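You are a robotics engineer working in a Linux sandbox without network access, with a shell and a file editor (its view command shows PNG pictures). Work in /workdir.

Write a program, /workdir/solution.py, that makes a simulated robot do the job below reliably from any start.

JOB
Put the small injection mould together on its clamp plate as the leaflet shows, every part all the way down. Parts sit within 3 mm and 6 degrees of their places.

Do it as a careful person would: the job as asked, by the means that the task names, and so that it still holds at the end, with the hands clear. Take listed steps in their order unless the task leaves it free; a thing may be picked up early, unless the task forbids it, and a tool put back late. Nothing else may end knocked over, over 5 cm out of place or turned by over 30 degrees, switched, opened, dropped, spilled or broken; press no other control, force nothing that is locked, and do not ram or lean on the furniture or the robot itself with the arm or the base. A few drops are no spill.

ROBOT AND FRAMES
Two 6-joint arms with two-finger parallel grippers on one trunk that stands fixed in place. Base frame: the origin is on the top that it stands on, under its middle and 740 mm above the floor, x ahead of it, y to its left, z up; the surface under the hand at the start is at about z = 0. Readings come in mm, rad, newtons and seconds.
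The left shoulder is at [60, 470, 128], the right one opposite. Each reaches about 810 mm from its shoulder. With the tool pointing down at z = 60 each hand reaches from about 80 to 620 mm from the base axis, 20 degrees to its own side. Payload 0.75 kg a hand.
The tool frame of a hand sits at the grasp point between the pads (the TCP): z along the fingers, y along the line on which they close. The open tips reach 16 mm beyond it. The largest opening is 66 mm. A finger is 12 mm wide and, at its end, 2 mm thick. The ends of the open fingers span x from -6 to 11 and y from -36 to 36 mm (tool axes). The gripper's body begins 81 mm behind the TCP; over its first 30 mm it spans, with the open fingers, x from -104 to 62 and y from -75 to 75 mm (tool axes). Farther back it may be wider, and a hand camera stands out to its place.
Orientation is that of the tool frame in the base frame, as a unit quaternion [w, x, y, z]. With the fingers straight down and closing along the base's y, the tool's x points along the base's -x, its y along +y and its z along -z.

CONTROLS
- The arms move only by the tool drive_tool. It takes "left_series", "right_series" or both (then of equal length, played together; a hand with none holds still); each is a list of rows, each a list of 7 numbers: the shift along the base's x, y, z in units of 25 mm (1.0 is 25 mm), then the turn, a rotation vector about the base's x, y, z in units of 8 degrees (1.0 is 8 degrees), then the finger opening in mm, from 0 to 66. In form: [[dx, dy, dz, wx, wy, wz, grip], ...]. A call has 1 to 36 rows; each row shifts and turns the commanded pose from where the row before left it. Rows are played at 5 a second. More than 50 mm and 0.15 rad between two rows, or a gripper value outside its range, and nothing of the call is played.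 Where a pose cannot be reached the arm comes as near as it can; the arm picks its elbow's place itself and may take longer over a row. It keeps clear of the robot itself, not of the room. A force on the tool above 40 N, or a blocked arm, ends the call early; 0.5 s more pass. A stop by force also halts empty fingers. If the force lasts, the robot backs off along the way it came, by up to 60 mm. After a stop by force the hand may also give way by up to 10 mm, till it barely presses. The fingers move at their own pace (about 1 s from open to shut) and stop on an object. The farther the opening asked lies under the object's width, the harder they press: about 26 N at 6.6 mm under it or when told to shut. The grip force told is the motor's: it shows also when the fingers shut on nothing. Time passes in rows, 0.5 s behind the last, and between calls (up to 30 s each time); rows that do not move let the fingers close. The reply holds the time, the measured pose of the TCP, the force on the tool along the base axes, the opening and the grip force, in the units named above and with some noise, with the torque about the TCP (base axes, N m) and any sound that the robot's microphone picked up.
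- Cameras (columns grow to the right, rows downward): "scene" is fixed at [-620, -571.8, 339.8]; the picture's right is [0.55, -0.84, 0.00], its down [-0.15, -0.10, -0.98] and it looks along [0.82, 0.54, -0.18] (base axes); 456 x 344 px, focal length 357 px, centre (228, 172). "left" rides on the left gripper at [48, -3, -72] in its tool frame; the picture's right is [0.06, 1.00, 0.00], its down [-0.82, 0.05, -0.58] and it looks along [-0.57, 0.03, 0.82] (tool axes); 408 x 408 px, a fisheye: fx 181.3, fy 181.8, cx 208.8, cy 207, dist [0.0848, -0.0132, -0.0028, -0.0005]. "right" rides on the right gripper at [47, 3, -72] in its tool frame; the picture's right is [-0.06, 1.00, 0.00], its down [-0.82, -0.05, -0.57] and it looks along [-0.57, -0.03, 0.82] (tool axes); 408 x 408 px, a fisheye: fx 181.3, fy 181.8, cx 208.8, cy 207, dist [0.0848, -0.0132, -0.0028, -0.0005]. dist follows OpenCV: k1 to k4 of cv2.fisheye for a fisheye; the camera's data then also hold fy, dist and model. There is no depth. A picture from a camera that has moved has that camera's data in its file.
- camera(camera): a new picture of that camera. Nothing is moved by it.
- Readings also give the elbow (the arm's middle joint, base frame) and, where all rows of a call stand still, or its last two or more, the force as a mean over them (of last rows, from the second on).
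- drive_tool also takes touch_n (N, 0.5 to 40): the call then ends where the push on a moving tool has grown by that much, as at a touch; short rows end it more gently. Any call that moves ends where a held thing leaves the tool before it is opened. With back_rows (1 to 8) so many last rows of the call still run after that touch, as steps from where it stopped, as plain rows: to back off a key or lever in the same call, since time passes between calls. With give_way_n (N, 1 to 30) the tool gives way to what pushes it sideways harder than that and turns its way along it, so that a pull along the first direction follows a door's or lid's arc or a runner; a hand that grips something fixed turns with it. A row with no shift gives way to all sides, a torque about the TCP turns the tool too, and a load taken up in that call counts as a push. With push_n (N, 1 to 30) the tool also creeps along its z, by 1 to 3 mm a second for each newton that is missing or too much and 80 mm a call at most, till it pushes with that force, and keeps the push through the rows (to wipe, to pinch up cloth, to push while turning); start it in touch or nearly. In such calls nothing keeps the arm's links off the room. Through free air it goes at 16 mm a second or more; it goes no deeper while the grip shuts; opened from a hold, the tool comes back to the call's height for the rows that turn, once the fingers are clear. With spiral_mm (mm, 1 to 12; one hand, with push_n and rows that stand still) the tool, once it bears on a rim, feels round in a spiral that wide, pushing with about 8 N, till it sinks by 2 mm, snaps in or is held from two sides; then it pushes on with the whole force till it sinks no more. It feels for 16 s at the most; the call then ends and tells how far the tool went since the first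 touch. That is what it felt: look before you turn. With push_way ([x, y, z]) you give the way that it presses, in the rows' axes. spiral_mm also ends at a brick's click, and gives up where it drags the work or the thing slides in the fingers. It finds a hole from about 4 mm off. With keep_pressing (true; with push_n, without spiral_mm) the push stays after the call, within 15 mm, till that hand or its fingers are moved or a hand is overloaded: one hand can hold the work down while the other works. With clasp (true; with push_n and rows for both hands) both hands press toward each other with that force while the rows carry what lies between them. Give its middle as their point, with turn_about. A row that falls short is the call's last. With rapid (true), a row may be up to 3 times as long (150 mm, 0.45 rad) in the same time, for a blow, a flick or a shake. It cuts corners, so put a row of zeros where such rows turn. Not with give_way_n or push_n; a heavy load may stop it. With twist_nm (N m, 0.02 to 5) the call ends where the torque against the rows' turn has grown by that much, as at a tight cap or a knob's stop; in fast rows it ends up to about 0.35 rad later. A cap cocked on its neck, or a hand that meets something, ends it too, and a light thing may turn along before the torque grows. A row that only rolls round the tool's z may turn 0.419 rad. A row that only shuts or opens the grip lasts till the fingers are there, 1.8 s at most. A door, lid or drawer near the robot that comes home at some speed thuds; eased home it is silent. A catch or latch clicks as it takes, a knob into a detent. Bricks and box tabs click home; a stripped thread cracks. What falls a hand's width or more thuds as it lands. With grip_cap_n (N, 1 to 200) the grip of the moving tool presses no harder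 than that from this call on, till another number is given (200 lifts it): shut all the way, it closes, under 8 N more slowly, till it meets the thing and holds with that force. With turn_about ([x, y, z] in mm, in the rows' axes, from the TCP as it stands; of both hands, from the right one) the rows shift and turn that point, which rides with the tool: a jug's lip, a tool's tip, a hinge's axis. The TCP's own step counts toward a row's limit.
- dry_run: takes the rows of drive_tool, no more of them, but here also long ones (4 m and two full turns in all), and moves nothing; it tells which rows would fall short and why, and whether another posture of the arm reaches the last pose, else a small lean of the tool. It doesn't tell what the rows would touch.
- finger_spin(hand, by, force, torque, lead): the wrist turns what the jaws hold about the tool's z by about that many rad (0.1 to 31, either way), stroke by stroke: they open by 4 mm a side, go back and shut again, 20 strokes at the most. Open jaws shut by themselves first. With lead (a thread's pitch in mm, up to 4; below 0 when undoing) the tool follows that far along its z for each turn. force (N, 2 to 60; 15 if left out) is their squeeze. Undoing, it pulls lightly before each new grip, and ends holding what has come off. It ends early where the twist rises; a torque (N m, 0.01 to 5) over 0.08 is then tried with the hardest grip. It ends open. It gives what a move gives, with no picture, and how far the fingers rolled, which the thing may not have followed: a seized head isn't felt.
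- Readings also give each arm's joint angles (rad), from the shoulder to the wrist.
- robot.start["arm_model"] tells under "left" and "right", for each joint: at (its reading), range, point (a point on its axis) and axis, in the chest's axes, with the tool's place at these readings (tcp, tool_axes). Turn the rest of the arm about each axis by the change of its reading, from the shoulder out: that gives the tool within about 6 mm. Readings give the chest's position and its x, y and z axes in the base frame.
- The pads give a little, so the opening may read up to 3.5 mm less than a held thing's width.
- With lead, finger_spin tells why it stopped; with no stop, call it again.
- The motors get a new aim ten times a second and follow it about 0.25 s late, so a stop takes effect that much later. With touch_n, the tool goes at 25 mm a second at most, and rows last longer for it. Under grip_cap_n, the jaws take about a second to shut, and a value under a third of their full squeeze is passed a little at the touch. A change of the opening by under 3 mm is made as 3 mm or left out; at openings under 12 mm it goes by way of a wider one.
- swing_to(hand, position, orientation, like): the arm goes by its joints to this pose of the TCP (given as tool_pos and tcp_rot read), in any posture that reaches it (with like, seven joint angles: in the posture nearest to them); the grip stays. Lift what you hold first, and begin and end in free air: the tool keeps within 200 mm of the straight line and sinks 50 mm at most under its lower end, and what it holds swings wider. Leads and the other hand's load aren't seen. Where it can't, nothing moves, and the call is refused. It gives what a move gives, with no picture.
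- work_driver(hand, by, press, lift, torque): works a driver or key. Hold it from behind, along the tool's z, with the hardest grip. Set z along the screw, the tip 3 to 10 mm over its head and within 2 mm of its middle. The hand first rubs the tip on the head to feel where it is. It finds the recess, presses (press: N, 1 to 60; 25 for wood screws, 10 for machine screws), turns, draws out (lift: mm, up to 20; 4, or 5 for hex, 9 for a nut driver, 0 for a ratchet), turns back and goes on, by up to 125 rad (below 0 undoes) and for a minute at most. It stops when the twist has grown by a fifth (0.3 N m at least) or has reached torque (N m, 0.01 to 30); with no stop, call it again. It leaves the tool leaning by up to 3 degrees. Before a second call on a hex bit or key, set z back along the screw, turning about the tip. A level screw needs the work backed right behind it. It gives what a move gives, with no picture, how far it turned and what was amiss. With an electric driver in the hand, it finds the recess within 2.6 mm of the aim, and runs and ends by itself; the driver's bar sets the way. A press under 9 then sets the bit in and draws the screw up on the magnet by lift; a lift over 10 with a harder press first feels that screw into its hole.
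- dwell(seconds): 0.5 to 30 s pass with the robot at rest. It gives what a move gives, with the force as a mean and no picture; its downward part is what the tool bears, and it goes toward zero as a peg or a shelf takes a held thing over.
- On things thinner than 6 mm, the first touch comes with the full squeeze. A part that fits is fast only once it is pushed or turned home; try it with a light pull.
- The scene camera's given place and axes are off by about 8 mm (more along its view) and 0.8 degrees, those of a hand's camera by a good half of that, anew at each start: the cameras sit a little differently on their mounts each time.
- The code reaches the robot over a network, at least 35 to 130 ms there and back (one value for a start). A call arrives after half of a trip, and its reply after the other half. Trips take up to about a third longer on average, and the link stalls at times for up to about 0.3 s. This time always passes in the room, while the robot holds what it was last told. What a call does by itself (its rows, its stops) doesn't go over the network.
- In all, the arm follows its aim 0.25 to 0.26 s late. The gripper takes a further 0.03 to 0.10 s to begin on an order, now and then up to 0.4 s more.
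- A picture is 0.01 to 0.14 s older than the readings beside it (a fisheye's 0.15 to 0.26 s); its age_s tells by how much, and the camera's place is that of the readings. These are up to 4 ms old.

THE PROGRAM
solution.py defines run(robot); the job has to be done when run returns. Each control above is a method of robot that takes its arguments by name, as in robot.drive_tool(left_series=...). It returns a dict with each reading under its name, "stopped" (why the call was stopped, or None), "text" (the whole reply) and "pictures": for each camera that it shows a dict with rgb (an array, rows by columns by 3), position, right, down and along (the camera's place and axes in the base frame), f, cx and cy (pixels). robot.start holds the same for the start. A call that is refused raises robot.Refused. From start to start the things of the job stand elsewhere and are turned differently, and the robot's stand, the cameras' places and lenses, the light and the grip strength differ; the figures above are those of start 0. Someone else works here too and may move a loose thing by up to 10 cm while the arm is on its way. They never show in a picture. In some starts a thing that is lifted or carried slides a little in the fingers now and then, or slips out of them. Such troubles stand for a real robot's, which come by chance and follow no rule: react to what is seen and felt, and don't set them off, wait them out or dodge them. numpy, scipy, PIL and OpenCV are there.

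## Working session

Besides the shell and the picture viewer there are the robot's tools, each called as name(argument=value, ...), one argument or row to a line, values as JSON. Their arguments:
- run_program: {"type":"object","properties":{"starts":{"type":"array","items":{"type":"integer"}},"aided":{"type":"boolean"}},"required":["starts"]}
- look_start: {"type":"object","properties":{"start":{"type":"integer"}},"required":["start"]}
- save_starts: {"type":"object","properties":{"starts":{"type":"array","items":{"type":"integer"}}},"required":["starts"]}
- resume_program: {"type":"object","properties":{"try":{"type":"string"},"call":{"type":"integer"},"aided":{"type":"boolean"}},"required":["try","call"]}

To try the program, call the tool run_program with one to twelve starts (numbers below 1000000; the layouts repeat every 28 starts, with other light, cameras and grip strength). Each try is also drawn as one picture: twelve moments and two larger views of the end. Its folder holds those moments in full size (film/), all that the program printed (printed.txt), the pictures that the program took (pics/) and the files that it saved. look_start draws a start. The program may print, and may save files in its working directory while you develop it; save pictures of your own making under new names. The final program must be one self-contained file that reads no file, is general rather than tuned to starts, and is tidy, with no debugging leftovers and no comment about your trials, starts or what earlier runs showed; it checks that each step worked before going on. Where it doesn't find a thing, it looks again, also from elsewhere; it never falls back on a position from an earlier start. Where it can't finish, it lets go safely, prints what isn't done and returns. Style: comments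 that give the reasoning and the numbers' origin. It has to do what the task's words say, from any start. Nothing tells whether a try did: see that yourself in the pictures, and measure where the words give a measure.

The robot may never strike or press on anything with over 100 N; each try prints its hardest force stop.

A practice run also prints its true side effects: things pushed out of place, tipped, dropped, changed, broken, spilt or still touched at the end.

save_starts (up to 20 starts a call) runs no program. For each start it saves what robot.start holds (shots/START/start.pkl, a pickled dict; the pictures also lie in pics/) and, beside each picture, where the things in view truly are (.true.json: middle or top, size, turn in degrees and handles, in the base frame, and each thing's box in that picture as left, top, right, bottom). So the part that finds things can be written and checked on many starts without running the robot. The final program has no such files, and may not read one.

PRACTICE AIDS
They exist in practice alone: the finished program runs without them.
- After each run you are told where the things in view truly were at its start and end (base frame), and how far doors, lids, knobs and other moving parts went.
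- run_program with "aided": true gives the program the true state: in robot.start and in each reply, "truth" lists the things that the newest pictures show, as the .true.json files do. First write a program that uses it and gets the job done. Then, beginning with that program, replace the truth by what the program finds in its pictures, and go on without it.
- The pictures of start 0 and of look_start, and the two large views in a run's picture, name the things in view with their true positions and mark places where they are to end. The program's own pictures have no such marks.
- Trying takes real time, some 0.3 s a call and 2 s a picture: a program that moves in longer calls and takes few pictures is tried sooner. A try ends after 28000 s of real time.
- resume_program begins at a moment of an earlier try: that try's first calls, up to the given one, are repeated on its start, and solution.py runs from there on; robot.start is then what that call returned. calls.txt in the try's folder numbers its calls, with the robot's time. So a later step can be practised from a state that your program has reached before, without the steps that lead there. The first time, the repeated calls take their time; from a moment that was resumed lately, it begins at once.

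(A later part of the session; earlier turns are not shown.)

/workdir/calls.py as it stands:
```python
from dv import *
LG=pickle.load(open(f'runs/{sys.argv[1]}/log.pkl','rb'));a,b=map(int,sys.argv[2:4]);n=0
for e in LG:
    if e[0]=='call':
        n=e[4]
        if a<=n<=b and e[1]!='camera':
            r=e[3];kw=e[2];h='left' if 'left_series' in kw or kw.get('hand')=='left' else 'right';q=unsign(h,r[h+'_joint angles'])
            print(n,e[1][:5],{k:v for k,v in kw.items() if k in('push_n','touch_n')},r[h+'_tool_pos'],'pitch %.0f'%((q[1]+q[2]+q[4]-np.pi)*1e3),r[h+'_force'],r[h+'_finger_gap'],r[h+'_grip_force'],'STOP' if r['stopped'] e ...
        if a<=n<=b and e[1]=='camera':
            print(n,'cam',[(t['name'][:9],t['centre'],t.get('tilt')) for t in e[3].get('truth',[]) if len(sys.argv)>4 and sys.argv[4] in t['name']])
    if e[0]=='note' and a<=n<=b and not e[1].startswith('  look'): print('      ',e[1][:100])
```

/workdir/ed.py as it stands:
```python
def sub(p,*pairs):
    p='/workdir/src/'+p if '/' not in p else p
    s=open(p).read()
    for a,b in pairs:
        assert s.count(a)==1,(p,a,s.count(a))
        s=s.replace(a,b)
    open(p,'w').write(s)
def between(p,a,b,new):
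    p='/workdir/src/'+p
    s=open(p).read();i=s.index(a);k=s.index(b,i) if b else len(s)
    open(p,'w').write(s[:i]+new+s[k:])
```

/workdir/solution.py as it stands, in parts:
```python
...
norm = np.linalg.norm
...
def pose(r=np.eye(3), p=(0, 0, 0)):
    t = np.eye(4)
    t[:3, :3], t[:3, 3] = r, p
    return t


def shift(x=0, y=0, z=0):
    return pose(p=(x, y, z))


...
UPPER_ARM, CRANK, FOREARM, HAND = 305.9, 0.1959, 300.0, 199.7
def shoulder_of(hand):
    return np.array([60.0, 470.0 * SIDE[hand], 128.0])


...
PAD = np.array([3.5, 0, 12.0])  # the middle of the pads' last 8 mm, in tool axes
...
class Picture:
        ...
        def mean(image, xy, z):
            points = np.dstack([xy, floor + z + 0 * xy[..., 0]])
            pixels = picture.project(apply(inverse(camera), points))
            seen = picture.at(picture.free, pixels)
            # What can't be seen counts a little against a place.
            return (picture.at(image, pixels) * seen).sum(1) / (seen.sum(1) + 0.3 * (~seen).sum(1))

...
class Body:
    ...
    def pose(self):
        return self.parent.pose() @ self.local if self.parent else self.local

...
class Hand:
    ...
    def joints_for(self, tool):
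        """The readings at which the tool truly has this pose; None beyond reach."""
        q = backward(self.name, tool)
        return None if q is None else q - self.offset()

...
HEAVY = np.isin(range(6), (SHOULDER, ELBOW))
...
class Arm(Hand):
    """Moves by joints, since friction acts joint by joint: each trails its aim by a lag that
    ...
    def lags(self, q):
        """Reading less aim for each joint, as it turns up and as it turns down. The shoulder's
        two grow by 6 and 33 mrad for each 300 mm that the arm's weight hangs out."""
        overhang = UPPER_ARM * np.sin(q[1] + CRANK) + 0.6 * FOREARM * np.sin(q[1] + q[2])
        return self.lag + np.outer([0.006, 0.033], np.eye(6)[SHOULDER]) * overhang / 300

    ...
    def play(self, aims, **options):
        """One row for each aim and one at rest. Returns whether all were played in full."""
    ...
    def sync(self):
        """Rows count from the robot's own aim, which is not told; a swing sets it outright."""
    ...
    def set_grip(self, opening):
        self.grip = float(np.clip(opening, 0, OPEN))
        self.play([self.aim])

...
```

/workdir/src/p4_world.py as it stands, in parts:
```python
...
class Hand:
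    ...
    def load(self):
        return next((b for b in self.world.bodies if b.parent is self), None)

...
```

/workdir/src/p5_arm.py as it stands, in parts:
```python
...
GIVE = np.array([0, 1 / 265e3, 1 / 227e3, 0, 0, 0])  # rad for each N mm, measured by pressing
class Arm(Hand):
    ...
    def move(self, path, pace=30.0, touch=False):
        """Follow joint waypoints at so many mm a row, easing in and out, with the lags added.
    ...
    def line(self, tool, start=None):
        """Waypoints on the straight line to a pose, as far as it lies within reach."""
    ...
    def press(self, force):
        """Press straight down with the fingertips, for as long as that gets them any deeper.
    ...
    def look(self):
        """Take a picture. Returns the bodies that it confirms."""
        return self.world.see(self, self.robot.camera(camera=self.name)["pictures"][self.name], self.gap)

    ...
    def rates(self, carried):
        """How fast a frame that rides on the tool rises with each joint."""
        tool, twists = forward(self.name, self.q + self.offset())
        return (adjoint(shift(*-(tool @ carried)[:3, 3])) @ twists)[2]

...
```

View /workdir/runs/019_start57/film.png

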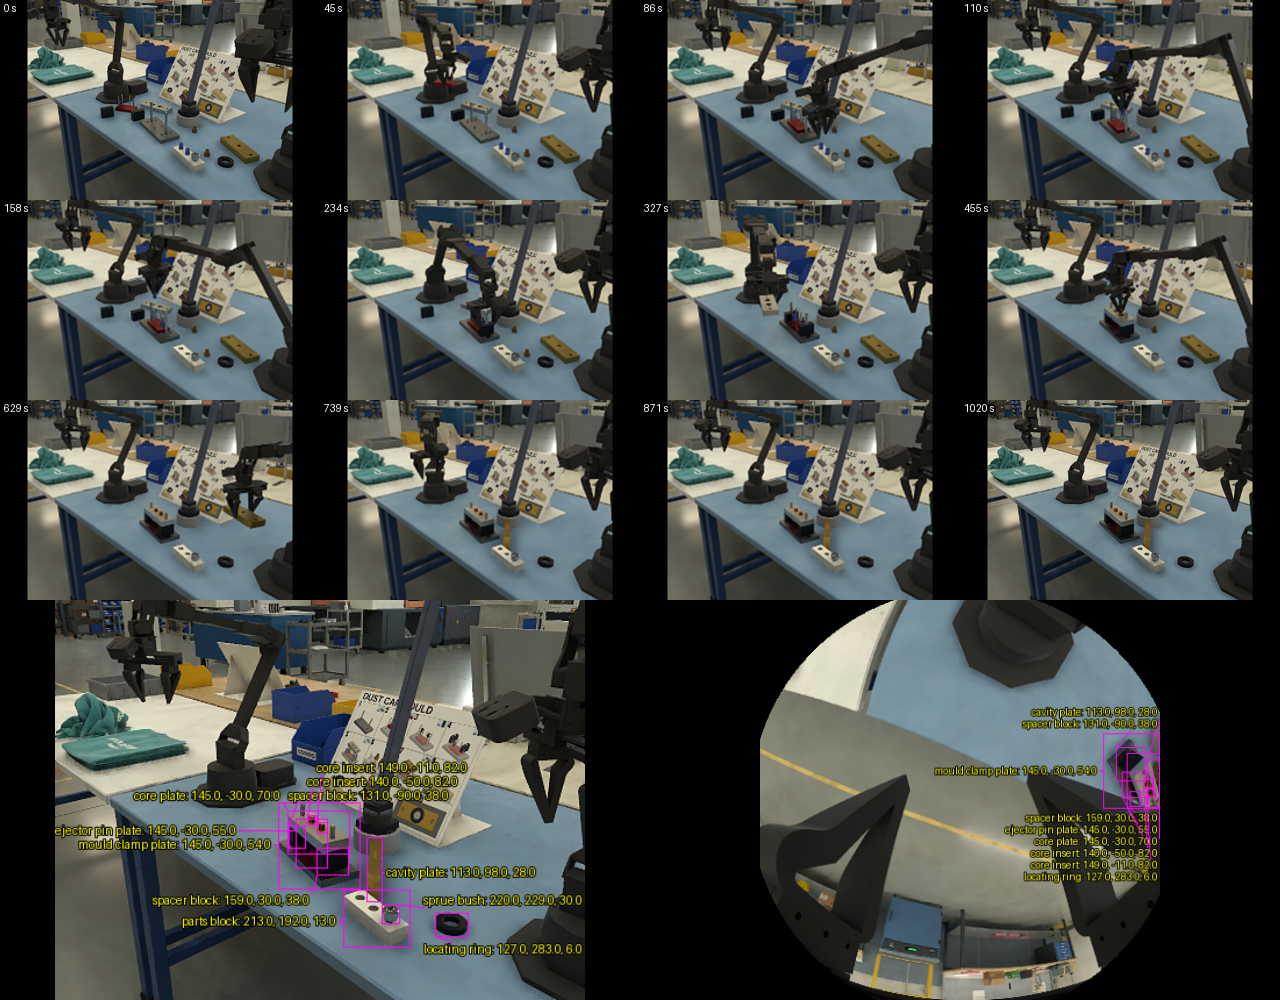

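```bash
cd /workdir && cat > t12.py <<'E'
from dv import *
for run in sorted(sum([glob.glob(f'runs/{p}*') for p in sys.argv[1:]],[])):
    LG=pickle.load(open(run+'/log.pkl','rb'));on=False;line='';prev=None
    for e in LG:
        if e[0]=='note' and e[1].startswith('PLAN'):
            if line: print(line)
            on='insert' in e[1];line=(run[-7:]+' '+e[1][16:40]) if on else ''
        if not on: continue
        if e[0]=='call' and e[1]=='camera':
            ts=[t for t in e[3]['truth'] if 'insert' in t['name'] and t['centre'][2]>60]
            cur=' '.join(f"{t['centre'][2]-12:.0f}/{t['tilt']}°" for t in sorted(ts,key=lambda t:t['centre'][1]))
            if cur and cur!=prev and not any(t['centre'][2]>125 for t in ts): line+=f' [{e[4]}: {cur}]'
            prev=cur
        if e[0]=='note' and e[1].startswith(('lowered','pressed')): line+=' '+e[1][0]+e[1].split()[-1][:-1]
E
python3 t12.py 018 019; python3 calls.py 019_start57 196 206 insert | cut -c1-160;python3 calls.py 019_start60 204 216 insert | cut -c1-160
```

```text
start12  20.00 left  pitch 0.00  [220: 100/0°] l9.8 p80.0 p71.1 [250: 70/0°]
start12  -20.00 left  pitch 0.00 [266: 102/1° 70/0°] l8.0 p82.2 p71.3 [296: 70/0° 70/0°]
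start18  20.00 right  pitch 0.00 [254: 104/1°] [265: 102/1°] l3.6 p78.4 p71.8 [293: 70/3°]
start18  -20.00 right  pitch 8.0 [308: 101/1° 70/3°] l9.5 p79.0 p70.8 [334: 71/4° 70/3°]
start29  20.00 left  pitch 0.00  [209: 100/0°] l4.4 p76.5 p72.1 [238: 71/4°]
start29  -20.00 left  pitch 0.00 [255: 102/2° 71/4°] l10.1 p81.7 p79.6 [284: 78/7° 71/4°] p81.4 p78.4 [302: 78/7° 71/3°] p81.2 p78.5
start29  -20.00 left  pitch 8.00 [336: 97/1° 71/3°] l11.9 p80.0 p71.6 [369: 71/4° 71/3°]
_start3  20.00 right  pitch 8.00 [229: 101/0°] l7.3 p79.9 p78.6 [256: 78/7°] p78.7 p70.5 [273: 71/4°]
_start3  -20.00 right  pitch 8.0 [289: 99/1° 71/4°] l1.9 p74.2 p71.7 [314: 71/4° 71/3°]
start57  20.00 left  pitch 0.00  [191: 102/1°] l5.1 p9.1 [205: 78/7°] p78.8 p78.8 p79.7 p80.3 p78.8 p78.8
start57  20.00 left  pitch 0.00  [276: 99/1°] l2.2 p-1.4 [289: 70/0°]
start57  -20.00 left  pitch 0.00 [304: 105/1° 70/0°] l7.2 p1.5 [315: 70/0° 70/0°]
start60  20.00 left  pitch 0.00 
start60  20.00 left  pitch 0.00  [200: 103/0°] l3.7 p7.7 [211: 78/7°] p78.0 p77.9 p78.3 p78.9 p78.1 p78.2
start60  20.00 left  pitch 0.00  [276: 103/1°] l3.8 p7.5 [287: 78/6°] p77.4 p69.5 [304: 70/1°]
start60  -20.00 left  pitch 8.00 [319: 100/1° 70/1°] l2.5 p-0.1 [332: 70/0° 70/1°]
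start61  20.00 right  pitch 8.00 [195: 103/0°] l3.2 p-0.2 [206: 70/0°]
start61  -20.00 right  pitch 0.0
start61  -20.00 right  pitch 0.0
start61  -20.00 right  pitch 0.0 [230: 103/0° 70/0°] l-0.3 p-0.8 [243: 70/0° 70/0°]
start65  20.00 right  pitch 0.00 [194: 102/1°] l7.2 p11.6 [205: 78/7°] p79.8 p79.8 p78.9 p78.9 p79.3 p79.5
start65  20.00 right  pitch 0.00 [263: 102/1°] l4.9 p8.8 [275: 78/7°] p79.5 p79.5
start65  -20.00 right  pitch 0.0 [305: 100/1° 78/7°] l0.7 p1.9 [316: 70/0° 78/7°]
start69  20.00 left  pitch 0.00  [188: 102/0°] l8.8 p9.7 [200: 78/6°] p78.7 p71.5 [216: 71/2°]
start69  -20.00 left  pitch 8.00 [232: 105/5° 71/2°] l3.8 p-0.8 [249: 71/4° 71/2°]
start72  20.00 left  pitch 0.00  [196: 102/1°] l2.1 p0.7 [207: 70/0°]
start72  -20.00 right  pitch 16. [224: 101/1° 70/0°] l7.6 p2.3 [236: 70/0° 70/0°]
196 drive {'touch_n': 20} [152.0, -8.3, 118.8] pitch 58 [-0.7, 2.1, 1.2] 11.4 22.7 
       engaged True -6.61
197 drive {'touch_n': 20} [153.3, -10.1, 106.3] pitch 27 [-0.7, 2.3, 0.6] 11.3 23.8 STOP
198 swing {} [152.7, -10.1, 106.5] pitch 25 [4.1, -6.3, 2.6] 11.3 23.0 
       lowered True 5.12
199 drive {} [152.5, -9.9, 106.3] pitch 16 [6.3, -12.7, 36.7] 11.3 23.4 
200 swing {} [152.3, -9.8, 106.5] pitch 14 [5.6, -7.4, 2.4] 11.3 23.2 
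       pressed 9.12
201 drive {} [152.4, -10.0, 106.6] pitch 14 [0.6, 0.4, 0.0] 25.3 0.1 
202 drive {} [145.3, -11.0, 157.7] pitch -7 [0.0, -0.2, -3.3] 25.3 0.0 
203 drive {} [145.3, -10.6, 159.0] pitch -7 [0.4, 0.1, -2.8] 65.3 0.1 
204 drive {} [75.6, -18.1, 159.4] pitch -11 [-0.4, -5.7, -0.2] 65.3 0.1 
205 cam [('core inse', [43.0, 74.0, 12.0], 0), ('core inse', [149.0, -12.0, 90.0], 7)]
206 drive {} [112.1, -15.3, 156.3] pitch -9 [0.6, -8.9, 2.7] 65.3 0.1 
204 drive {} [170.8, 10.0, 110.4] pitch -72 [3.6, -10.7, 26.6] 11.2 33.2 
205 drive {} [170.8, 10.0, 110.4] pitch -74 [4.9, -13.3, 33.2] 11.2 33.5 
206 swing {} [171.2, 10.3, 110.8] pitch -76 [1.7, -0.4, 0.8] 11.2 33.2 
       pressed 7.77
207 drive {} [170.0, 10.7, 110.8] pitch -72 [-0.7, 1.6, -0.7] 25.2 0.1 
208 drive {} [169.0, 10.7, 158.7] pitch -67 [-0.9, 0.4, -3.5] 25.2 0.1 
209 drive {} [169.3, 10.6, 160.6] pitch -72 [0.9, -3.8, 0.2] 66.0 0.1 
210 drive {} [129.0, 1.8, 160.7] pitch -72 [1.0, -2.9, -1.3] 66.0 0.1 
211 cam [('core inse', [182.0, 23.0, 90.0], 7), ('core inse', [211.0, 140.0, 12.0], 0)]
       verify [0.05 0.01 7.92 0.1  1.49 0.  ] 0.75
212 drive {} [147.0, 6.3, 161.0] pitch -68 [-1.3, 1.9, -2.5] 66.0 0.2 
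213 cam [('core inse', [182.0, 23.0, 90.0], 7), ('core inse', [211.0, 140.0, 12.0], 0)]
       verify [ 0.04 -0.    8.8  -0.37  1.36 -0.  ] 0.73
214 drive {} [169.7, 11.5, 157.5] pitch -58 [-0.4, 4.6, -1.1] 16.2 0.0 
215 drive {} [171.5, 12.2, 130.4] pitch -74 [-0.2, -3.0, 1.7] 16.2 0.1 
216 drive {} [171.6, 11.8, 130.8] pitch -75 [-1.1, 5.0, -2.4] 16.2 0.0 
```

```bash
cd /workdir && cat > rawlib.py <<'E'

def rawarm(robot,name,grip):
    np.set_printoptions(precision=1,suppress=True,linewidth=200)
    a=Arm.__new__(Arm);a.robot=robot;a.name=name;a.errors=np.zeros(12);a.read(robot.start);a.grip=grip;a.aim=a.q.copy();a.synced=False
    a.lag=np.array([[-3, 0, -3, -3, -3, -3], [3, 12, 13, 3, 5, 3]]) / 1000
    old=a.read
    def read(r): a.force=np.array(r[name+'_force']);old(r)
    a.read=read;a.sync();return a
def show(a,t,word='insert'):
    tr=[(x['centre'],x['foot_top_z'],x['tilt']) for x in a.robot.camera(camera=a.name)['truth'] if word in x['name'] and x['centre'][2]>60]
    print(t,a.pose()[:3,3],a.force,a.gap,tr)
E
cat src/p[0-5]*.py rawlib.py > solution.py && cat >> solution.py <<'E'
def run(robot):
    a=rawarm(robot,'left',0.)
    show(a,'start');q0=a.q.copy();T0=a.pose()
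    for d in (3,5,7,9,11,13):
        q=a.joints_for(shift(z=-d)@T0)
        a.play([q-np.where(HEAVY,np.where(q>q0,a.lags(q)[0],a.lags(q)[1]),0)]*2);show(a,d)
    base=a.aim.copy();R=480
    for amp in (2,4,6):
        a.play([base+np.array([np.cos(t)*(amp/R+.003),0,0,0,np.sin(t)*(amp/230+.003),0]) for t in np.arange(16)*np.pi/4]+[base]);show(a,f'wiggle{amp}')
    a.set_grip(24);show(a,'open')
E
```

```text
(no output)
```

resume_program(
  try="019_start57",
  call=196,
  aided=true,
)

```text
start 57: the program ran to its end; ended at 413 s after 22 calls; force stops 0; side effects: none; picture: runs/020_start57/film.png
truly, at the start (base frame, mm): mould clamp plate middle [145.0, -30.0, 54.0], turned 77.0 degrees; spacer block middle [141.0, -172.0, 22.0], turned 81.0 degrees; spacer block middle [227.0, -286.0, 22.0], turned 72.0 degrees; ejector pin plate middle [119.0, -292.0, 39.0], turned 121.0 degrees; return spring middle [201.0, 151.0, 31.0], turned 77.0 degrees; return spring middle [210.0, 188.0, 31.0], turned 77.0 degrees; core plate middle [6.0, -202.0, 10.0], turned 102.0 degrees; core insert middle [43.0, 74.0, 12.0], turned 107.0 degrees; core insert middle [139.0, 215.0, 12.0], turned 74.0 degrees; cavity plate middle [30.0, 269.0, 11.0], turned 70.0 degrees; sprue bush middle [219.0, 229.0, 30.0], turned 77.0 degrees; locating ring middle [127.0, 283.0, 6.0], turned 86.0 degrees; parts block middle [211.0, 192.0, 13.0], turned 77.0 degrees
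truly, at the end (base frame, mm): mould clamp plate middle [145.0, -29.0, 54.0], turned 77.0 degrees; spacer block middle [159.0, 32.0, 38.0], turned 77.0 degrees; spacer block middle [131.0, -89.0, 38.0], turned 77.0 degrees; ejector pin plate middle [144.0, -29.0, 55.0], turned 77.0 degrees; core plate middle [144.0, -28.0, 70.0], turned 77.0 degrees; core insert middle [43.0, 74.0, 12.0], turned 107.0 degrees; core insert middle [149.0, -9.0, 88.0], turned 84.0 degrees; cavity plate middle [30.0, 269.0, 11.0], turned 70.0 degrees; sprue bush middle [219.0, 229.0, 30.0], turned 77.0 degrees; locating ring middle [127.0, 283.0, 6.0], turned 86.0 degrees; parts block middle [211.0, 192.0, 13.0], turned 77.0 degrees; mould leaflet middle [-198.0, -104.0, 133.0], turned 86.0 degrees
start [152.1  -8.  118.9] [ 0.3 -1.4 -0.6] 11.4 [([149.0, -10.0, 101.0], [89.0, 113.0], 1)]
3 [152.1  -7.5 116.4] [ 1.5 -7.   4. ] 11.4 [([149.0, -10.0, 98.0], [86.0, 110.0], 1)]
5 [152.   -7.6 114.2] [ 2.1 -6.6  4.5] 11.3 [([149.0, -9.0, 96.0], [83.0, 108.0], 1)]
7 [152.   -7.6 114.1] [ 0.5 -2.9  2.6] 11.3 [([149.0, -9.0, 96.0], [83.0, 108.0], 1)]
9 [152.3  -7.8 110.6] [ 0.3 -2.3  2.2] 11.3 [([149.0, -10.0, 92.0], [80.0, 105.0], 1)]
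11 [152.4  -7.9 109.5] [ 1.  -4.   8.5] 11.3 [([149.0, -10.0, 91.0], [79.0, 104.0], 1)]
13 [152.8  -8.6 108.8] [ 1.9 -4.6 12.5] 11.4 [([149.0, -10.0, 91.0], [78.0, 103.0], 2)]
wiggle2 [152.9  -9.4 107.2] [ 1.8 -2.2  4.6] 11.4 [([149.0, -11.0, 90.0], [77.0, 104.0], 7)]
wiggle4 [152.3  -7.9 105.7] [ 0.9 -2.   0.9] 11.3 [([149.0, -11.0, 89.0], [77.0, 102.0], 2)]
wiggle6 [152.   -7.2 104. ] [-0.1  1.   0.1] 11.3 [([149.0, -9.0, 88.0], [76.0, 100.0], 1)]
open [152.1  -6.9 103.8] [-0.7  3.5  0.3] 24.2 [([149.0, -9.0, 88.0], [76.0, 100.0], 1)]
```

```bash
cd /workdir && cat > /tmp/e3.py <<'E'
import sys;sys.path.insert(0,'/workdir')
from ed import *
between('p5_arm.py','    def press(','    def look(','''    def press(self, stages):
        """Press straight down. Each stage has a force, and a radius in mm by which waist and wrist
        circle meanwhile; it lasts for as long as the hand gets any deeper. Shoulder and elbow are
        wound up like springs by the torque that the force takes. A mere shift of the aim would
        let them give way, and so tilt the hand and drag it sideways."""
        start, depth = self.pose(), 0.0
        radius = norm((start[:3, 3] - shoulder_of(self.name))[:2])
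        for force, sway in stages:
            angles = np.arange(14 if sway else 1) * np.pi / 4
            circle = sway * (np.outer(np.cos(angles), np.eye(6)[0]) / radius
                             + np.outer(np.sin(angles), np.eye(6)[4]) / HAND)
            circle[-3:] *= np.linspace(0.75, 0.25, len(circle[-3:]))[:, None]
            for _ in range(4):
                q = self.joints_for(shift(z=-depth) @ start)
                aim = (q - self.rates(shift(*PAD)) * GIVE * force
                       - np.where(HEAVY, self.lags(q)[0], self.lags(q).mean(0)))
                self.play([*np.linspace(self.aim, aim, 5)[1:], *(aim + circle), aim])
                before, depth = depth, start[2, 3] - self.pose()[2, 3]
                note("   press", force, sway, depth)
                if depth < before + 0.6:
                    break
        self.sync()

''')
E
python3 /tmp/e3.py; for r in 60 65 69; do python3 - $r <<'E'
import pickle,sys
LG=pickle.load(open(f'/workdir/runs/019_start{sys.argv[1]}/log.pkl','rb'));on=False
for e in LG:
    if e[0]=='call': n=e[4]
    if e[0]=='note' and e[1].startswith('PLAN'): on='insert' in e[1];p=e[1][:40]
    if on and e[0]=='note' and e[1].startswith('engaged'): print(sys.argv[1],n,p,e[1])
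E
done
cat src/p[0-5]*.py rawlib.py > solution.py && cat >> solution.py <<'E'
def run(robot):
    global note
    h='left' if robot.start['left_finger_gap']<20 else 'right'
    a=rawarm(robot,h,0.)
    note=lambda *x:show(a,'%d %d %.1f'%x[1:])
    show(a,'start')
    z=min(abs(t['foot_top_z'][0]-88)+0.001*t['foot_top_z'][0] for t in robot.camera(camera=h)['truth'] if 'insert' in t['name'])%1*1000
    a.move(a.line(shift(z=77-z)@a.pose()),5,touch=True);show(a,'down')
    a.press([(6,6),(12,6),(19,4),(27,0)])
    a.set_grip(24);show(a,'open')
E
```

```text
60 201 PLAN core insert 20.00 left  pitch 0.00  engaged True -7.88
60 278 PLAN core insert 20.00 left  pitch 0.00  engaged True -7.60
60 323 PLAN core insert -20.00 left  pitch 8.00 engaged True -8.82
65 195 PLAN core insert 20.00 right  pitch 0.00 engaged True -7.01
65 265 PLAN core insert 20.00 right  pitch 0.00 engaged True -7.18
65 306 PLAN core insert -20.00 right  pitch 0.0 engaged True -7.76
69 191 PLAN core insert 20.00 left  pitch 0.00  engaged True -8.72
69 238 PLAN core insert -20.00 left  pitch 8.00 engaged True -9.49
```

resume_program(
  try="019_start57",
  call=196,
  aided=true,
)

```text
start 57: the program ran to its end; ended at 426 s after 22 calls; force stops 0; side effects: none; picture: runs/021_start57/film.png
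truly, at the start (base frame, mm): mould clamp plate middle [145.0, -30.0, 54.0], turned 77.0 degrees; spacer block middle [141.0, -172.0, 22.0], turned 81.0 degrees; spacer block middle [227.0, -286.0, 22.0], turned 72.0 degrees; ejector pin plate middle [119.0, -292.0, 39.0], turned 121.0 degrees; return spring middle [201.0, 151.0, 31.0], turned 77.0 degrees; return spring middle [210.0, 188.0, 31.0], turned 77.0 degrees; core plate middle [6.0, -202.0, 10.0], turned 102.0 degrees; core insert middle [43.0, 74.0, 12.0], turned 107.0 degrees; core insert middle [139.0, 215.0, 12.0], turned 74.0 degrees; cavity plate middle [30.0, 269.0, 11.0], turned 70.0 degrees; sprue bush middle [219.0, 229.0, 30.0], turned 77.0 degrees; locating ring middle [127.0, 283.0, 6.0], turned 86.0 degrees; parts block middle [211.0, 192.0, 13.0], turned 77.0 degrees
truly, at the end (base frame, mm): mould clamp plate middle [144.0, -28.0, 54.0], turned 77.0 degrees; spacer block middle [159.0, 33.0, 38.0], turned 77.0 degrees; spacer block middle [131.0, -88.0, 38.0], turned 77.0 degrees; ejector pin plate middle [144.0, -28.0, 55.0], turned 77.0 degrees; core plate middle [144.0, -28.0, 70.0], turned 77.0 degrees; core insert middle [43.0, 74.0, 12.0], turned 107.0 degrees; core insert middle [149.0, -8.0, 82.0], turned 84.0 degrees; cavity plate middle [30.0, 269.0, 11.0], turned 70.0 degrees; sprue bush middle [219.0, 229.0, 30.0], turned 77.0 degrees; locating ring middle [127.0, 283.0, 6.0], turned 86.0 degrees; parts block middle [211.0, 192.0, 13.0], turned 77.0 degrees; mould leaflet middle [-198.0, -104.0, 133.0], turned 86.0 degrees
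start [152.1  -8.  118.9] [ 0.3 -1.4 -0.6] 11.4 [([149.0, -10.0, 101.0], [89.0, 113.0], 1)]
down [152.4  -7.8 109. ] [ 1.3 -5.6 12.2] 11.4 [([149.0, -10.0, 91.0], [79.0, 103.0], 0)]
6 6 4.2 [152.1  -5.4 104.8] [-1.   0.9  5.5] 11.3 [([149.0, -8.0, 88.0], [76.0, 101.0], 1)]
6 6 7.7 [152.3  -5.7 101.4] [ 0.8 -7.  13.2] 11.3 [([149.0, -8.0, 85.0], [73.0, 97.0], 1)]
6 6 9.0 [152.5  -5.7 100. ] [ 0.2 -2.2 12.7] 11.3 [([149.0, -8.0, 84.0], [72.0, 96.0], 1)]
6 6 10.3 [152.3  -5.4  98.7] [-0.1 -0.6  9.8] 11.3 [([149.0, -8.0, 83.0], [70.0, 95.0], 1)]
12 6 10.9 [152.2  -5.3  98.2] [-1.2  3.2 14.6] 11.3 [([149.0, -8.0, 82.0], [70.0, 94.0], 0)]
19 4 11.1 [152.4  -5.1  97.9] [ 1.6 -7.  28.5] 11.3 [([149.0, -8.0, 82.0], [70.0, 94.0], 0)]
27 0 11.1 [152.4  -5.   97.9] [ 0.9 -2.7 29.9] 11.3 [([149.0, -8.0, 82.0], [70.0, 94.0], 0)]
open [153.   -4.6  98.2] [-0.6  1.5 -2.1] 24.2 [([149.0, -8.0, 82.0], [70.0, 94.0], 0)]
```

```bash
cd /workdir && ls && wc -l src/*.py && cat src/p0*.py src/p1*.py src/p2*.py
```

```text
an1.py
an10.py
an11.py
an12.py
an13.py
an14.py
an15.py
an16.py
an2.py
an3.py
an4.py
an5.py
an6.py
an7.py
an8.py
an9.py
cal.pkl
calls.py
devtail.py
dv.py
e2.py
e3.py
e4.py
e5.py
e6.py
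ed.py
explib.py
kin.py
lay.py
mk.sh
mv.py
mv2.py
mv3.py
ob.py
obs.pkl
ov.py
pics
rawlib.py
rp.py
runs
shots
sm.py
solution.py
src
src_ctx4
start0
t1.py
t10.py
t11.py
t12.py
t2.py
t3.py
t4.py
t5.py
t6.py
t7.py
t8.py
t9.py
tool_list.py
trk.py
v
vl.py
vw.py
   16 src/p0_head.py
  127 src/p1_geom.py
  184 src/p2_model.py
  257 src/p3_vision.py
  302 src/p4_world.py
  230 src/p5_arm.py
  164 src/p6_plan.py
  351 src/p7_job.py
 1631 total
"""Put the small injection mould together on its clamp plate, as the leaflet shows.

The joint readings are degrees off and the holes have 0.4 mm of play, so all is done by sight.
The hand cameras find the parts by colour and shape and then follow their edges. One Kalman
filter holds the pose of every part together with the errors of both arms. Each part is looked
at before it is picked, measured again in the hand, lined up over its pins, lowered until it
sits, let go and looked at once more.

Units are mm, rad and N. Poses are 4 x 4 matrices; a twist is (shift, rotation vector).
"""
import itertools

import cv2
import numpy as np
from scipy.spatial.transform import Rotation


# ---------------------------------------------------------------------------------------------
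# Poses
# ---------------------------------------------------------------------------------------------

X, Y, Z = np.eye(3)
DEG = np.pi / 180
norm = np.linalg.norm


def grid(*axes):
    return np.array(list(itertools.product(*axes)), float)


def skew(v):
    return np.array([[0, -v[2], v[1]], [v[2], 0, -v[0]], [-v[1], v[0], 0]])


def turn(v):
    """The rotation matrix of a rotation vector."""
    a, k = norm(v) + 1e-12, skew(v)
    return np.eye(3) + np.sin(a) / a * k + 2 * (np.sin(a / 2) / a) ** 2 * k @ k


def rotvec(r):
    return Rotation.from_matrix(r).as_rotvec()


def pose(r=np.eye(3), p=(0, 0, 0)):
    t = np.eye(4)
    t[:3, :3], t[:3, 3] = r, p
    return t


def shift(x=0, y=0, z=0):
    return pose(p=(x, y, z))


def flat(x, y, yaw, z=0):
    return pose(turn(Z * yaw), (x, y, z))


def inverse(t):
    return pose(t[:3, :3].T, -t[:3, :3].T @ t[:3, 3])


def apply(t, points):
    return np.asarray(points) @ t[:3, :3].T + t[:3, 3]


def from_twist(x):
    return pose(turn(x[3:]), x[:3])


def to_twist(t):
    return np.r_[t[:3, 3], rotvec(t[:3, :3])]


def adjoint(t):
    """Takes a twist in the frame t to the same motion in the frame that t is given in."""
    a = np.zeros((6, 6))
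    a[:3, :3] = a[3:, 3:] = t[:3, :3]
    a[:3, 3:] = skew(t[:3, 3]) @ t[:3, :3]
    return a


def wrap(angle, period=2 * np.pi):
    return (angle + period / 2) % period - period / 2


def yaw_of(t):
    return np.arctan2(t[1, 0], t[0, 0])


def tilt_of(t):
    return np.arccos(np.clip(t[2, 2], -1, 1))


def spread(xy, z, tilt, yaw):
    """The covariance of a twist with these standard deviations."""
    return np.diag(np.square([xy, xy, z, tilt, tilt, yaw]))


# ---------------------------------------------------------------------------------------------
# Kinematics. Joints: waist, shoulder, elbow, forearm roll, wrist pitch, wrist roll.
# ---------------------------------------------------------------------------------------------

SIDE = {"left": 1, "right": -1}
# Link lengths from robot.start["arm_model"]. The upper arm is cranked by 60 mm in 300.
UPPER_ARM, CRANK, FOREARM, HAND = 305.9, 0.1959, 300.0, 199.7


def shoulder_of(hand):
    return np.array([60.0, 470.0 * SIDE[hand], 128.0])


def forward(hand, q):
    """The tool's pose, and each joint's motion as a twist in the base frame."""
    r, p, motions = np.eye(3), shoulder_of(hand), []
    links = (0 * Z, UPPER_ARM * turn(Y * CRANK) @ Z, FOREARM * Z, 0 * Z, 0 * Z, HAND * Z)
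    for angle, axis, link in zip(q, (Z, Y, Y, Z, Y, Z), links):
        motions.append(np.r_[skew(p) @ r @ axis, r @ axis])
        r = r @ turn(axis * angle)
        p = p + r @ link
    return pose(r, p), np.array(motions).T


def backward(hand, tool):
    """The joints for a tool pose, elbow up and wrist bent down; None beyond the arm's reach."""
    wrist = tool[:3, 3] - HAND * tool[:3, 2] - shoulder_of(hand)
    c = (wrist @ wrist - UPPER_ARM ** 2 - FOREARM ** 2) / (2 * UPPER_ARM * FOREARM)
    if abs(c) > 1:
        return None
    bend = np.arccos(c)
    waist = np.arctan2(wrist[1], wrist[0])
    lean = (np.arctan2(norm(wrist[:2]), wrist[2])
            - np.arctan2(FOREARM * np.sin(bend), UPPER_ARM + FOREARM * c))
    m = (turn(Z * waist) @ turn(Y * (lean + bend))).T @ tool[:3, :3]
    return np.array([waist, lean - CRANK, bend + CRANK, np.arctan2(m[1, 2], m[0, 2]),
                     np.arccos(np.clip(m[2, 2], -1, 1)), np.arctan2(m[2, 1], -m[2, 0])])


def hand_down(yaw, pitch=0.0):
    """A tool pointing down. Its camera is on the side opposite to yaw; a pitch about the line
    on which the fingers close leans it toward the camera's side."""
    return turn(Z * yaw) @ turn(-Y * pitch) @ np.diag([-1.0, 1.0, -1.0])


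# ---------------------------------------------------------------------------------------------
# The things. Each frame lies in the middle of the underside, x along the mould's length.
# The sizes are measured from camera pictures of the parts.
# ---------------------------------------------------------------------------------------------

class Shape:
    """A box and upright cylinders (x, y, radius, bottom, top), which hide what is behind them,
    and rims (x, y, radius, height): the circles that show as edges. Polished steel mirrors its
    surroundings and often shows no edge: so do all pins, and a round part below the height foot."""

    def __init__(self, name, colour, box=None, cylinders=(), rims=(), outline=None, foot=0):
        self.name, self.colour, self.box, self.foot = name, colour, box, foot
        self.cylinders, self.rims = list(cylinders), list(rims)
        self.round = box is None
        # Length, width and height of the silhouette that the colour search looks for.
        self.outline = outline or box
        self.height = max([box[2] if box else 0] + [c[4] for c in cylinders] + [r[3] for r in rims])
        self.radius = norm(self.outline[:2]) / 2 if box else self.outline[0] / 2

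    def edges(self, eye, step):
        """Points on the edges as seen from eye, their directions, and whether each is a main
        edge, one that can be counted on."""
        pieces = []

        def line(a, b, main):
            a, b = np.array(a, float), np.array(b, float)
            n = max(1, int(norm(b - a) / step))
            along = (np.arange(n)[:, None] + 0.5) / n
            pieces.append((a + (b - a) * along, np.tile((b - a) / norm(b - a), (n, 1)), [main] * n))

        if self.box:
            length, width, height = self.box
            corners = np.array([(1, 1), (-1, 1), (-1, -1), (1, -1)]) * (length / 2, width / 2)
            for a, b in zip(corners, np.roll(corners, 1, axis=0)):
                line((*a, 0), (*b, 0), True)
                line((*a, height), (*b, height), True)
                line((*a, 0), (*a, height), True)
        for x, y, r, bottom, top in self.cylinders:
            distance = np.hypot(eye[0] - x, eye[1] - y)
            for side in (-1, 1) if distance > 1.2 * r else ():
                a = np.arctan2(eye[1] - y, eye[0] - x) + side * np.arccos(r / distance)
                at = (x + r * np.cos(a), y + r * np.sin(a))
                line((*at, bottom), (*at, top), self.round and bottom >= self.foot)
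        for x, y, r, z in self.rims:
            n = max(10, int(2 * np.pi * r / step))
            a = (np.arange(n) + 0.5) * 2 * np.pi / n
            pieces.append((np.c_[x + r * np.cos(a), y + r * np.sin(a), 0 * a + z],
                           np.c_[-np.sin(a), np.cos(a), 0 * a], [self.round and z >= self.foot] * n))
        return [np.concatenate(column) for column in zip(*pieces)]

    def hides(self, eye, points, grown):
        """Which points lie behind the shape, grown by so many mm, as seen from eye."""
        ray = points - eye
        ray[np.abs(ray) < 1e-9] = 1e-9
        spans = []
        if self.box:
            high = np.array(self.box) * (0.5, 0.5, 1) + grown
            a, b = (np.r_[-high[:2], -grown] - eye) / ray, (high - eye) / ray
            spans.append((np.minimum(a, b).max(1), np.maximum(a, b).min(1)))
        for x, y, r, bottom, top in self.cylinders:
            out = eye[:2] - (x, y)
            square, mixed = (ray[:, :2] ** 2).sum(1), ray[:, :2] @ out
            root = np.sqrt(np.maximum(mixed ** 2 - square * (out @ out - (r + grown) ** 2), 0))
            a, b = (bottom - grown - eye[2]) / ray[:, 2], (top + grown - eye[2]) / ray[:, 2]
            spans.append((np.maximum((-mixed - root) / square, np.minimum(a, b)),
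                          np.minimum((-mixed + root) / square, np.maximum(a, b))))
        return np.any([(enter < leave) & (enter < 1) & (leave > 0) for enter, leave in spans], 0)

    def distance(self, points):
        """How far points lie outside the shape, at least."""
        gaps = [np.maximum(norm(points[:, :2] - (x, y), axis=1) - r, points[:, 2] - top - 2)
                for x, y, r, _, top in self.cylinders]
        if self.box:
            gaps.append((np.abs(points) - np.array(self.box) * (0.5, 0.5, 1)).max(1))
        return np.min(gaps, axis=0)


class Mould:
    """The clamp plate with the parts that sit on it so far. To the cameras they are one thing,
    which is still known when a held plate hides most of it."""

    def __init__(self):
        self.name, self.round, self.radius, self.height = CLAMP.name, False, CLAMP.radius, OVER - 10
        self.parts = [(CLAMP, np.zeros(3))]

    def edges(self, eye, step):
        pieces = []
        for part, at in self.parts:
            points, directions, main = part.edges(eye - at, 1.3 * step)
            # Round parts have the most play on their seats.
            pieces.append((points + at, directions, main & (not part.round)))
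        return [np.concatenate(column) for column in zip(*pieces)]

    def hides(self, eye, points, grown):
        return np.any([part.hides(eye - at, points - at, grown) for part, at in self.parts], axis=0)

    def distance(self, points):
        return np.min([part.distance(points - at) for part, at in self.parts], axis=0)


def pair(x, y, *rest):
    return [(x, y, *rest), (-x, -y, *rest)]


DOWELS = pair(0, 17) + pair(62, 19) + pair(62, -19)
CLAMP = Shape("clamp plate", "grey", (190, 84, 16),
              pair(62, 0, 5, 16, 102.5) + [(x, y, 3, 16, 23) for x, y in DOWELS],
              pair(62, 0, 3, 107) + [(x, y, 2, 24) for x, y in DOWELS])
EJECTOR = Shape("ejector pin plate", "red", (94, 52, 14),
                pair(20, 0, 2.5, 14, 77) + pair(38, 0, 3.5, 14, 62.5),
                pair(0, 17, 3.4, 14) + pair(20, 0, 1.6, 78) + pair(38, 0, 2.3, 64))
SPRING = Shape("return spring", "blue", None, [(0, 0, 7.7, 0, 30)],
               [(0, 0, 7.7, 0), (0, 0, 7.7, 30), (0, 0, 4.9, 30)], (15.4, 15.4, 30))
SPACER = Shape("spacer block", "black", (24, 56, 44), (), [(0, 0, 5.4, 44)] + pair(0, 19, 3.4, 44))
CORE = Shape("core plate", "grey", (150, 56, 20), (),
             pair(62, 0, 5.35, 20) + pair(38, 0, 4.3, 20) + pair(20, 0, 11, 20))
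INSERT = Shape("core insert", "copper", None, [(0, 0, 10.5, 0, 10), (0, 0, 6.5, 10, 23.5)],
               [(0, 0, 10.5, 0), (0, 0, 10.5, 10), (0, 0, 6.2, 24), (0, 0, 2.9, 24)], (21, 21, 12))
CAVITY = Shape("cavity plate", "yellow", (150, 56, 22), (), pair(62, 0, 5.35, 22) + [(0, 0, 6, 22)])
BUSH = Shape("sprue bush", "grey", None, [(0, 0, 5.5, 0, 21.5), (0, 0, 13, 21.5, 35)],
             [(0, 0, 13, 21.5), (0, 0, 12.4, 36), (0, 0, 7.4, 36)], (26, 26, 36), foot=34)
RING = Shape("locating ring", "black", None, [(0, 0, 26, 0, 11)],
             [(0, 0, 26, 0), (0, 0, 26, 11), (0, 0, 13.4, 11)], (52, 52, 11))
BLOCK = Shape("parts block", "white", (124, 40, 26))
# Where the springs and the bush stand in the parts block's pockets.
POCKETS = {SPRING: [shift(-42, 0, 16), shift(-4, 0, 16)], BUSH: [shift(38, 0, 12)]}

# Where a part is gripped: its width there, and how far over its underside the fingertips stay.
GRIPS = {EJECTOR: (52, 5), SPRING: (15.4, 17), SPACER: (56, 26), CORE: (56, 5), INSERT: (13, 14),
         CAVITY: (56, 6), BUSH: (26, 25.5), RING: (52, 3.5)}
# Where the fingertips press a part down: their opening, clear of pins and holes, and the height.
TOPS = {EJECTOR: (0, 14), SPRING: (10, 30), SPACER: (22, 44), CORE: (0, 20), INSERT: (16.5, 10),
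        CAVITY: (22, 22), BUSH: (0, 36), RING: (36, 11)}
TIGHT = INSERT, BUSH  # these are push fits
# The leaflet's steps: the part, the x and z of its underside on the clamp plate, and the height
# at which it meets the first pin or hole that guides it.
STEPS = [(EJECTOR, 0, 16, 24), (SPRING, 38, 30, 80), (SPRING, -38, 30, 80),
         (SPACER, 62, 16, 107), (SPACER, -62, 16, 107), (CORE, 0, 60, 107),
         (INSERT, 20, 70, 94), (INSERT, -20, 70, 94), (CAVITY, 0, 80, 107),
         (BUSH, 0, 80.5, 102), (RING, 0, 102, 116)]
OVER = 128.0  # the height of a part's underside when it is brought over the pillars

OPEN = 66.0
PAD = np.array([3.5, 0, 12.0])  # the middle of the pads' last 8 mm, in tool axes

# A finger's edges as the hand camera sees them, in tool axes with y counted outward from half
# the opening: the end, the inner edge and the outer one.
FINGER_END = (8.8, -0.1, 16.2), (-0.6, -0.1, 16.1)
FINGER_INNER = (-0.6, -0.1, 16.1), (-23, 6, -45)
FINGER_OUTER = (8.8, 3, 16.2), (16.8, 21, -25)


def on_finger(points, gap, side):
    return (np.array(points, float) + Y * gap / 2) * (1, side, 1)


class Fingers:
    """The empty fingers, followed like a part: they tell how the camera sits on the hand."""
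    name, round, radius = "fingers", False, 60

    def __init__(self, gap):
        points, directions, inward = [], [], []
        for line, n, into in (FINGER_END, 8, Y), (FINGER_INNER, 30, Y), (FINGER_OUTER, 24, -X):
            for side in -1, 1:
                a, b = on_finger(line, gap, side)
                points.append(a + (b - a) * (np.arange(n)[:, None] + 0.75) / (n + 0.5))
                directions += [(b - a) / norm(b - a)] * n
                inward += [into * (1, side, 1)] * n
        self.points, self.directions, self.inward = map(np.vstack, (points, directions, inward))

    def edges(self, eye, step):
        return self.points, self.directions, np.ones(len(self.points), bool)

    def guesses(self, picture, mount):
        """For each of several depths of the camera, the pose that best has the dark fingers
        inside these edges and something lighter outside."""
        light = cv2.GaussianBlur(np.log(picture.rgb.mean(2) + 8), (0, 0), 1.0)
        steps = np.arange(-14, 14.1, 1.0)
        for depth in range(-18, 19, 3):
            moves = grid(steps, steps, [depth])
            inside, outside = (picture.at(light, picture.project(
                apply(inverse(mount), self.points + k * self.inward) - moves[:, None])) for k in (1.2, -1.2))
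            yield inverse(mount @ shift(*moves[np.clip(outside - inside, -0.1, 0.4).mean(1).argmax()]))
```

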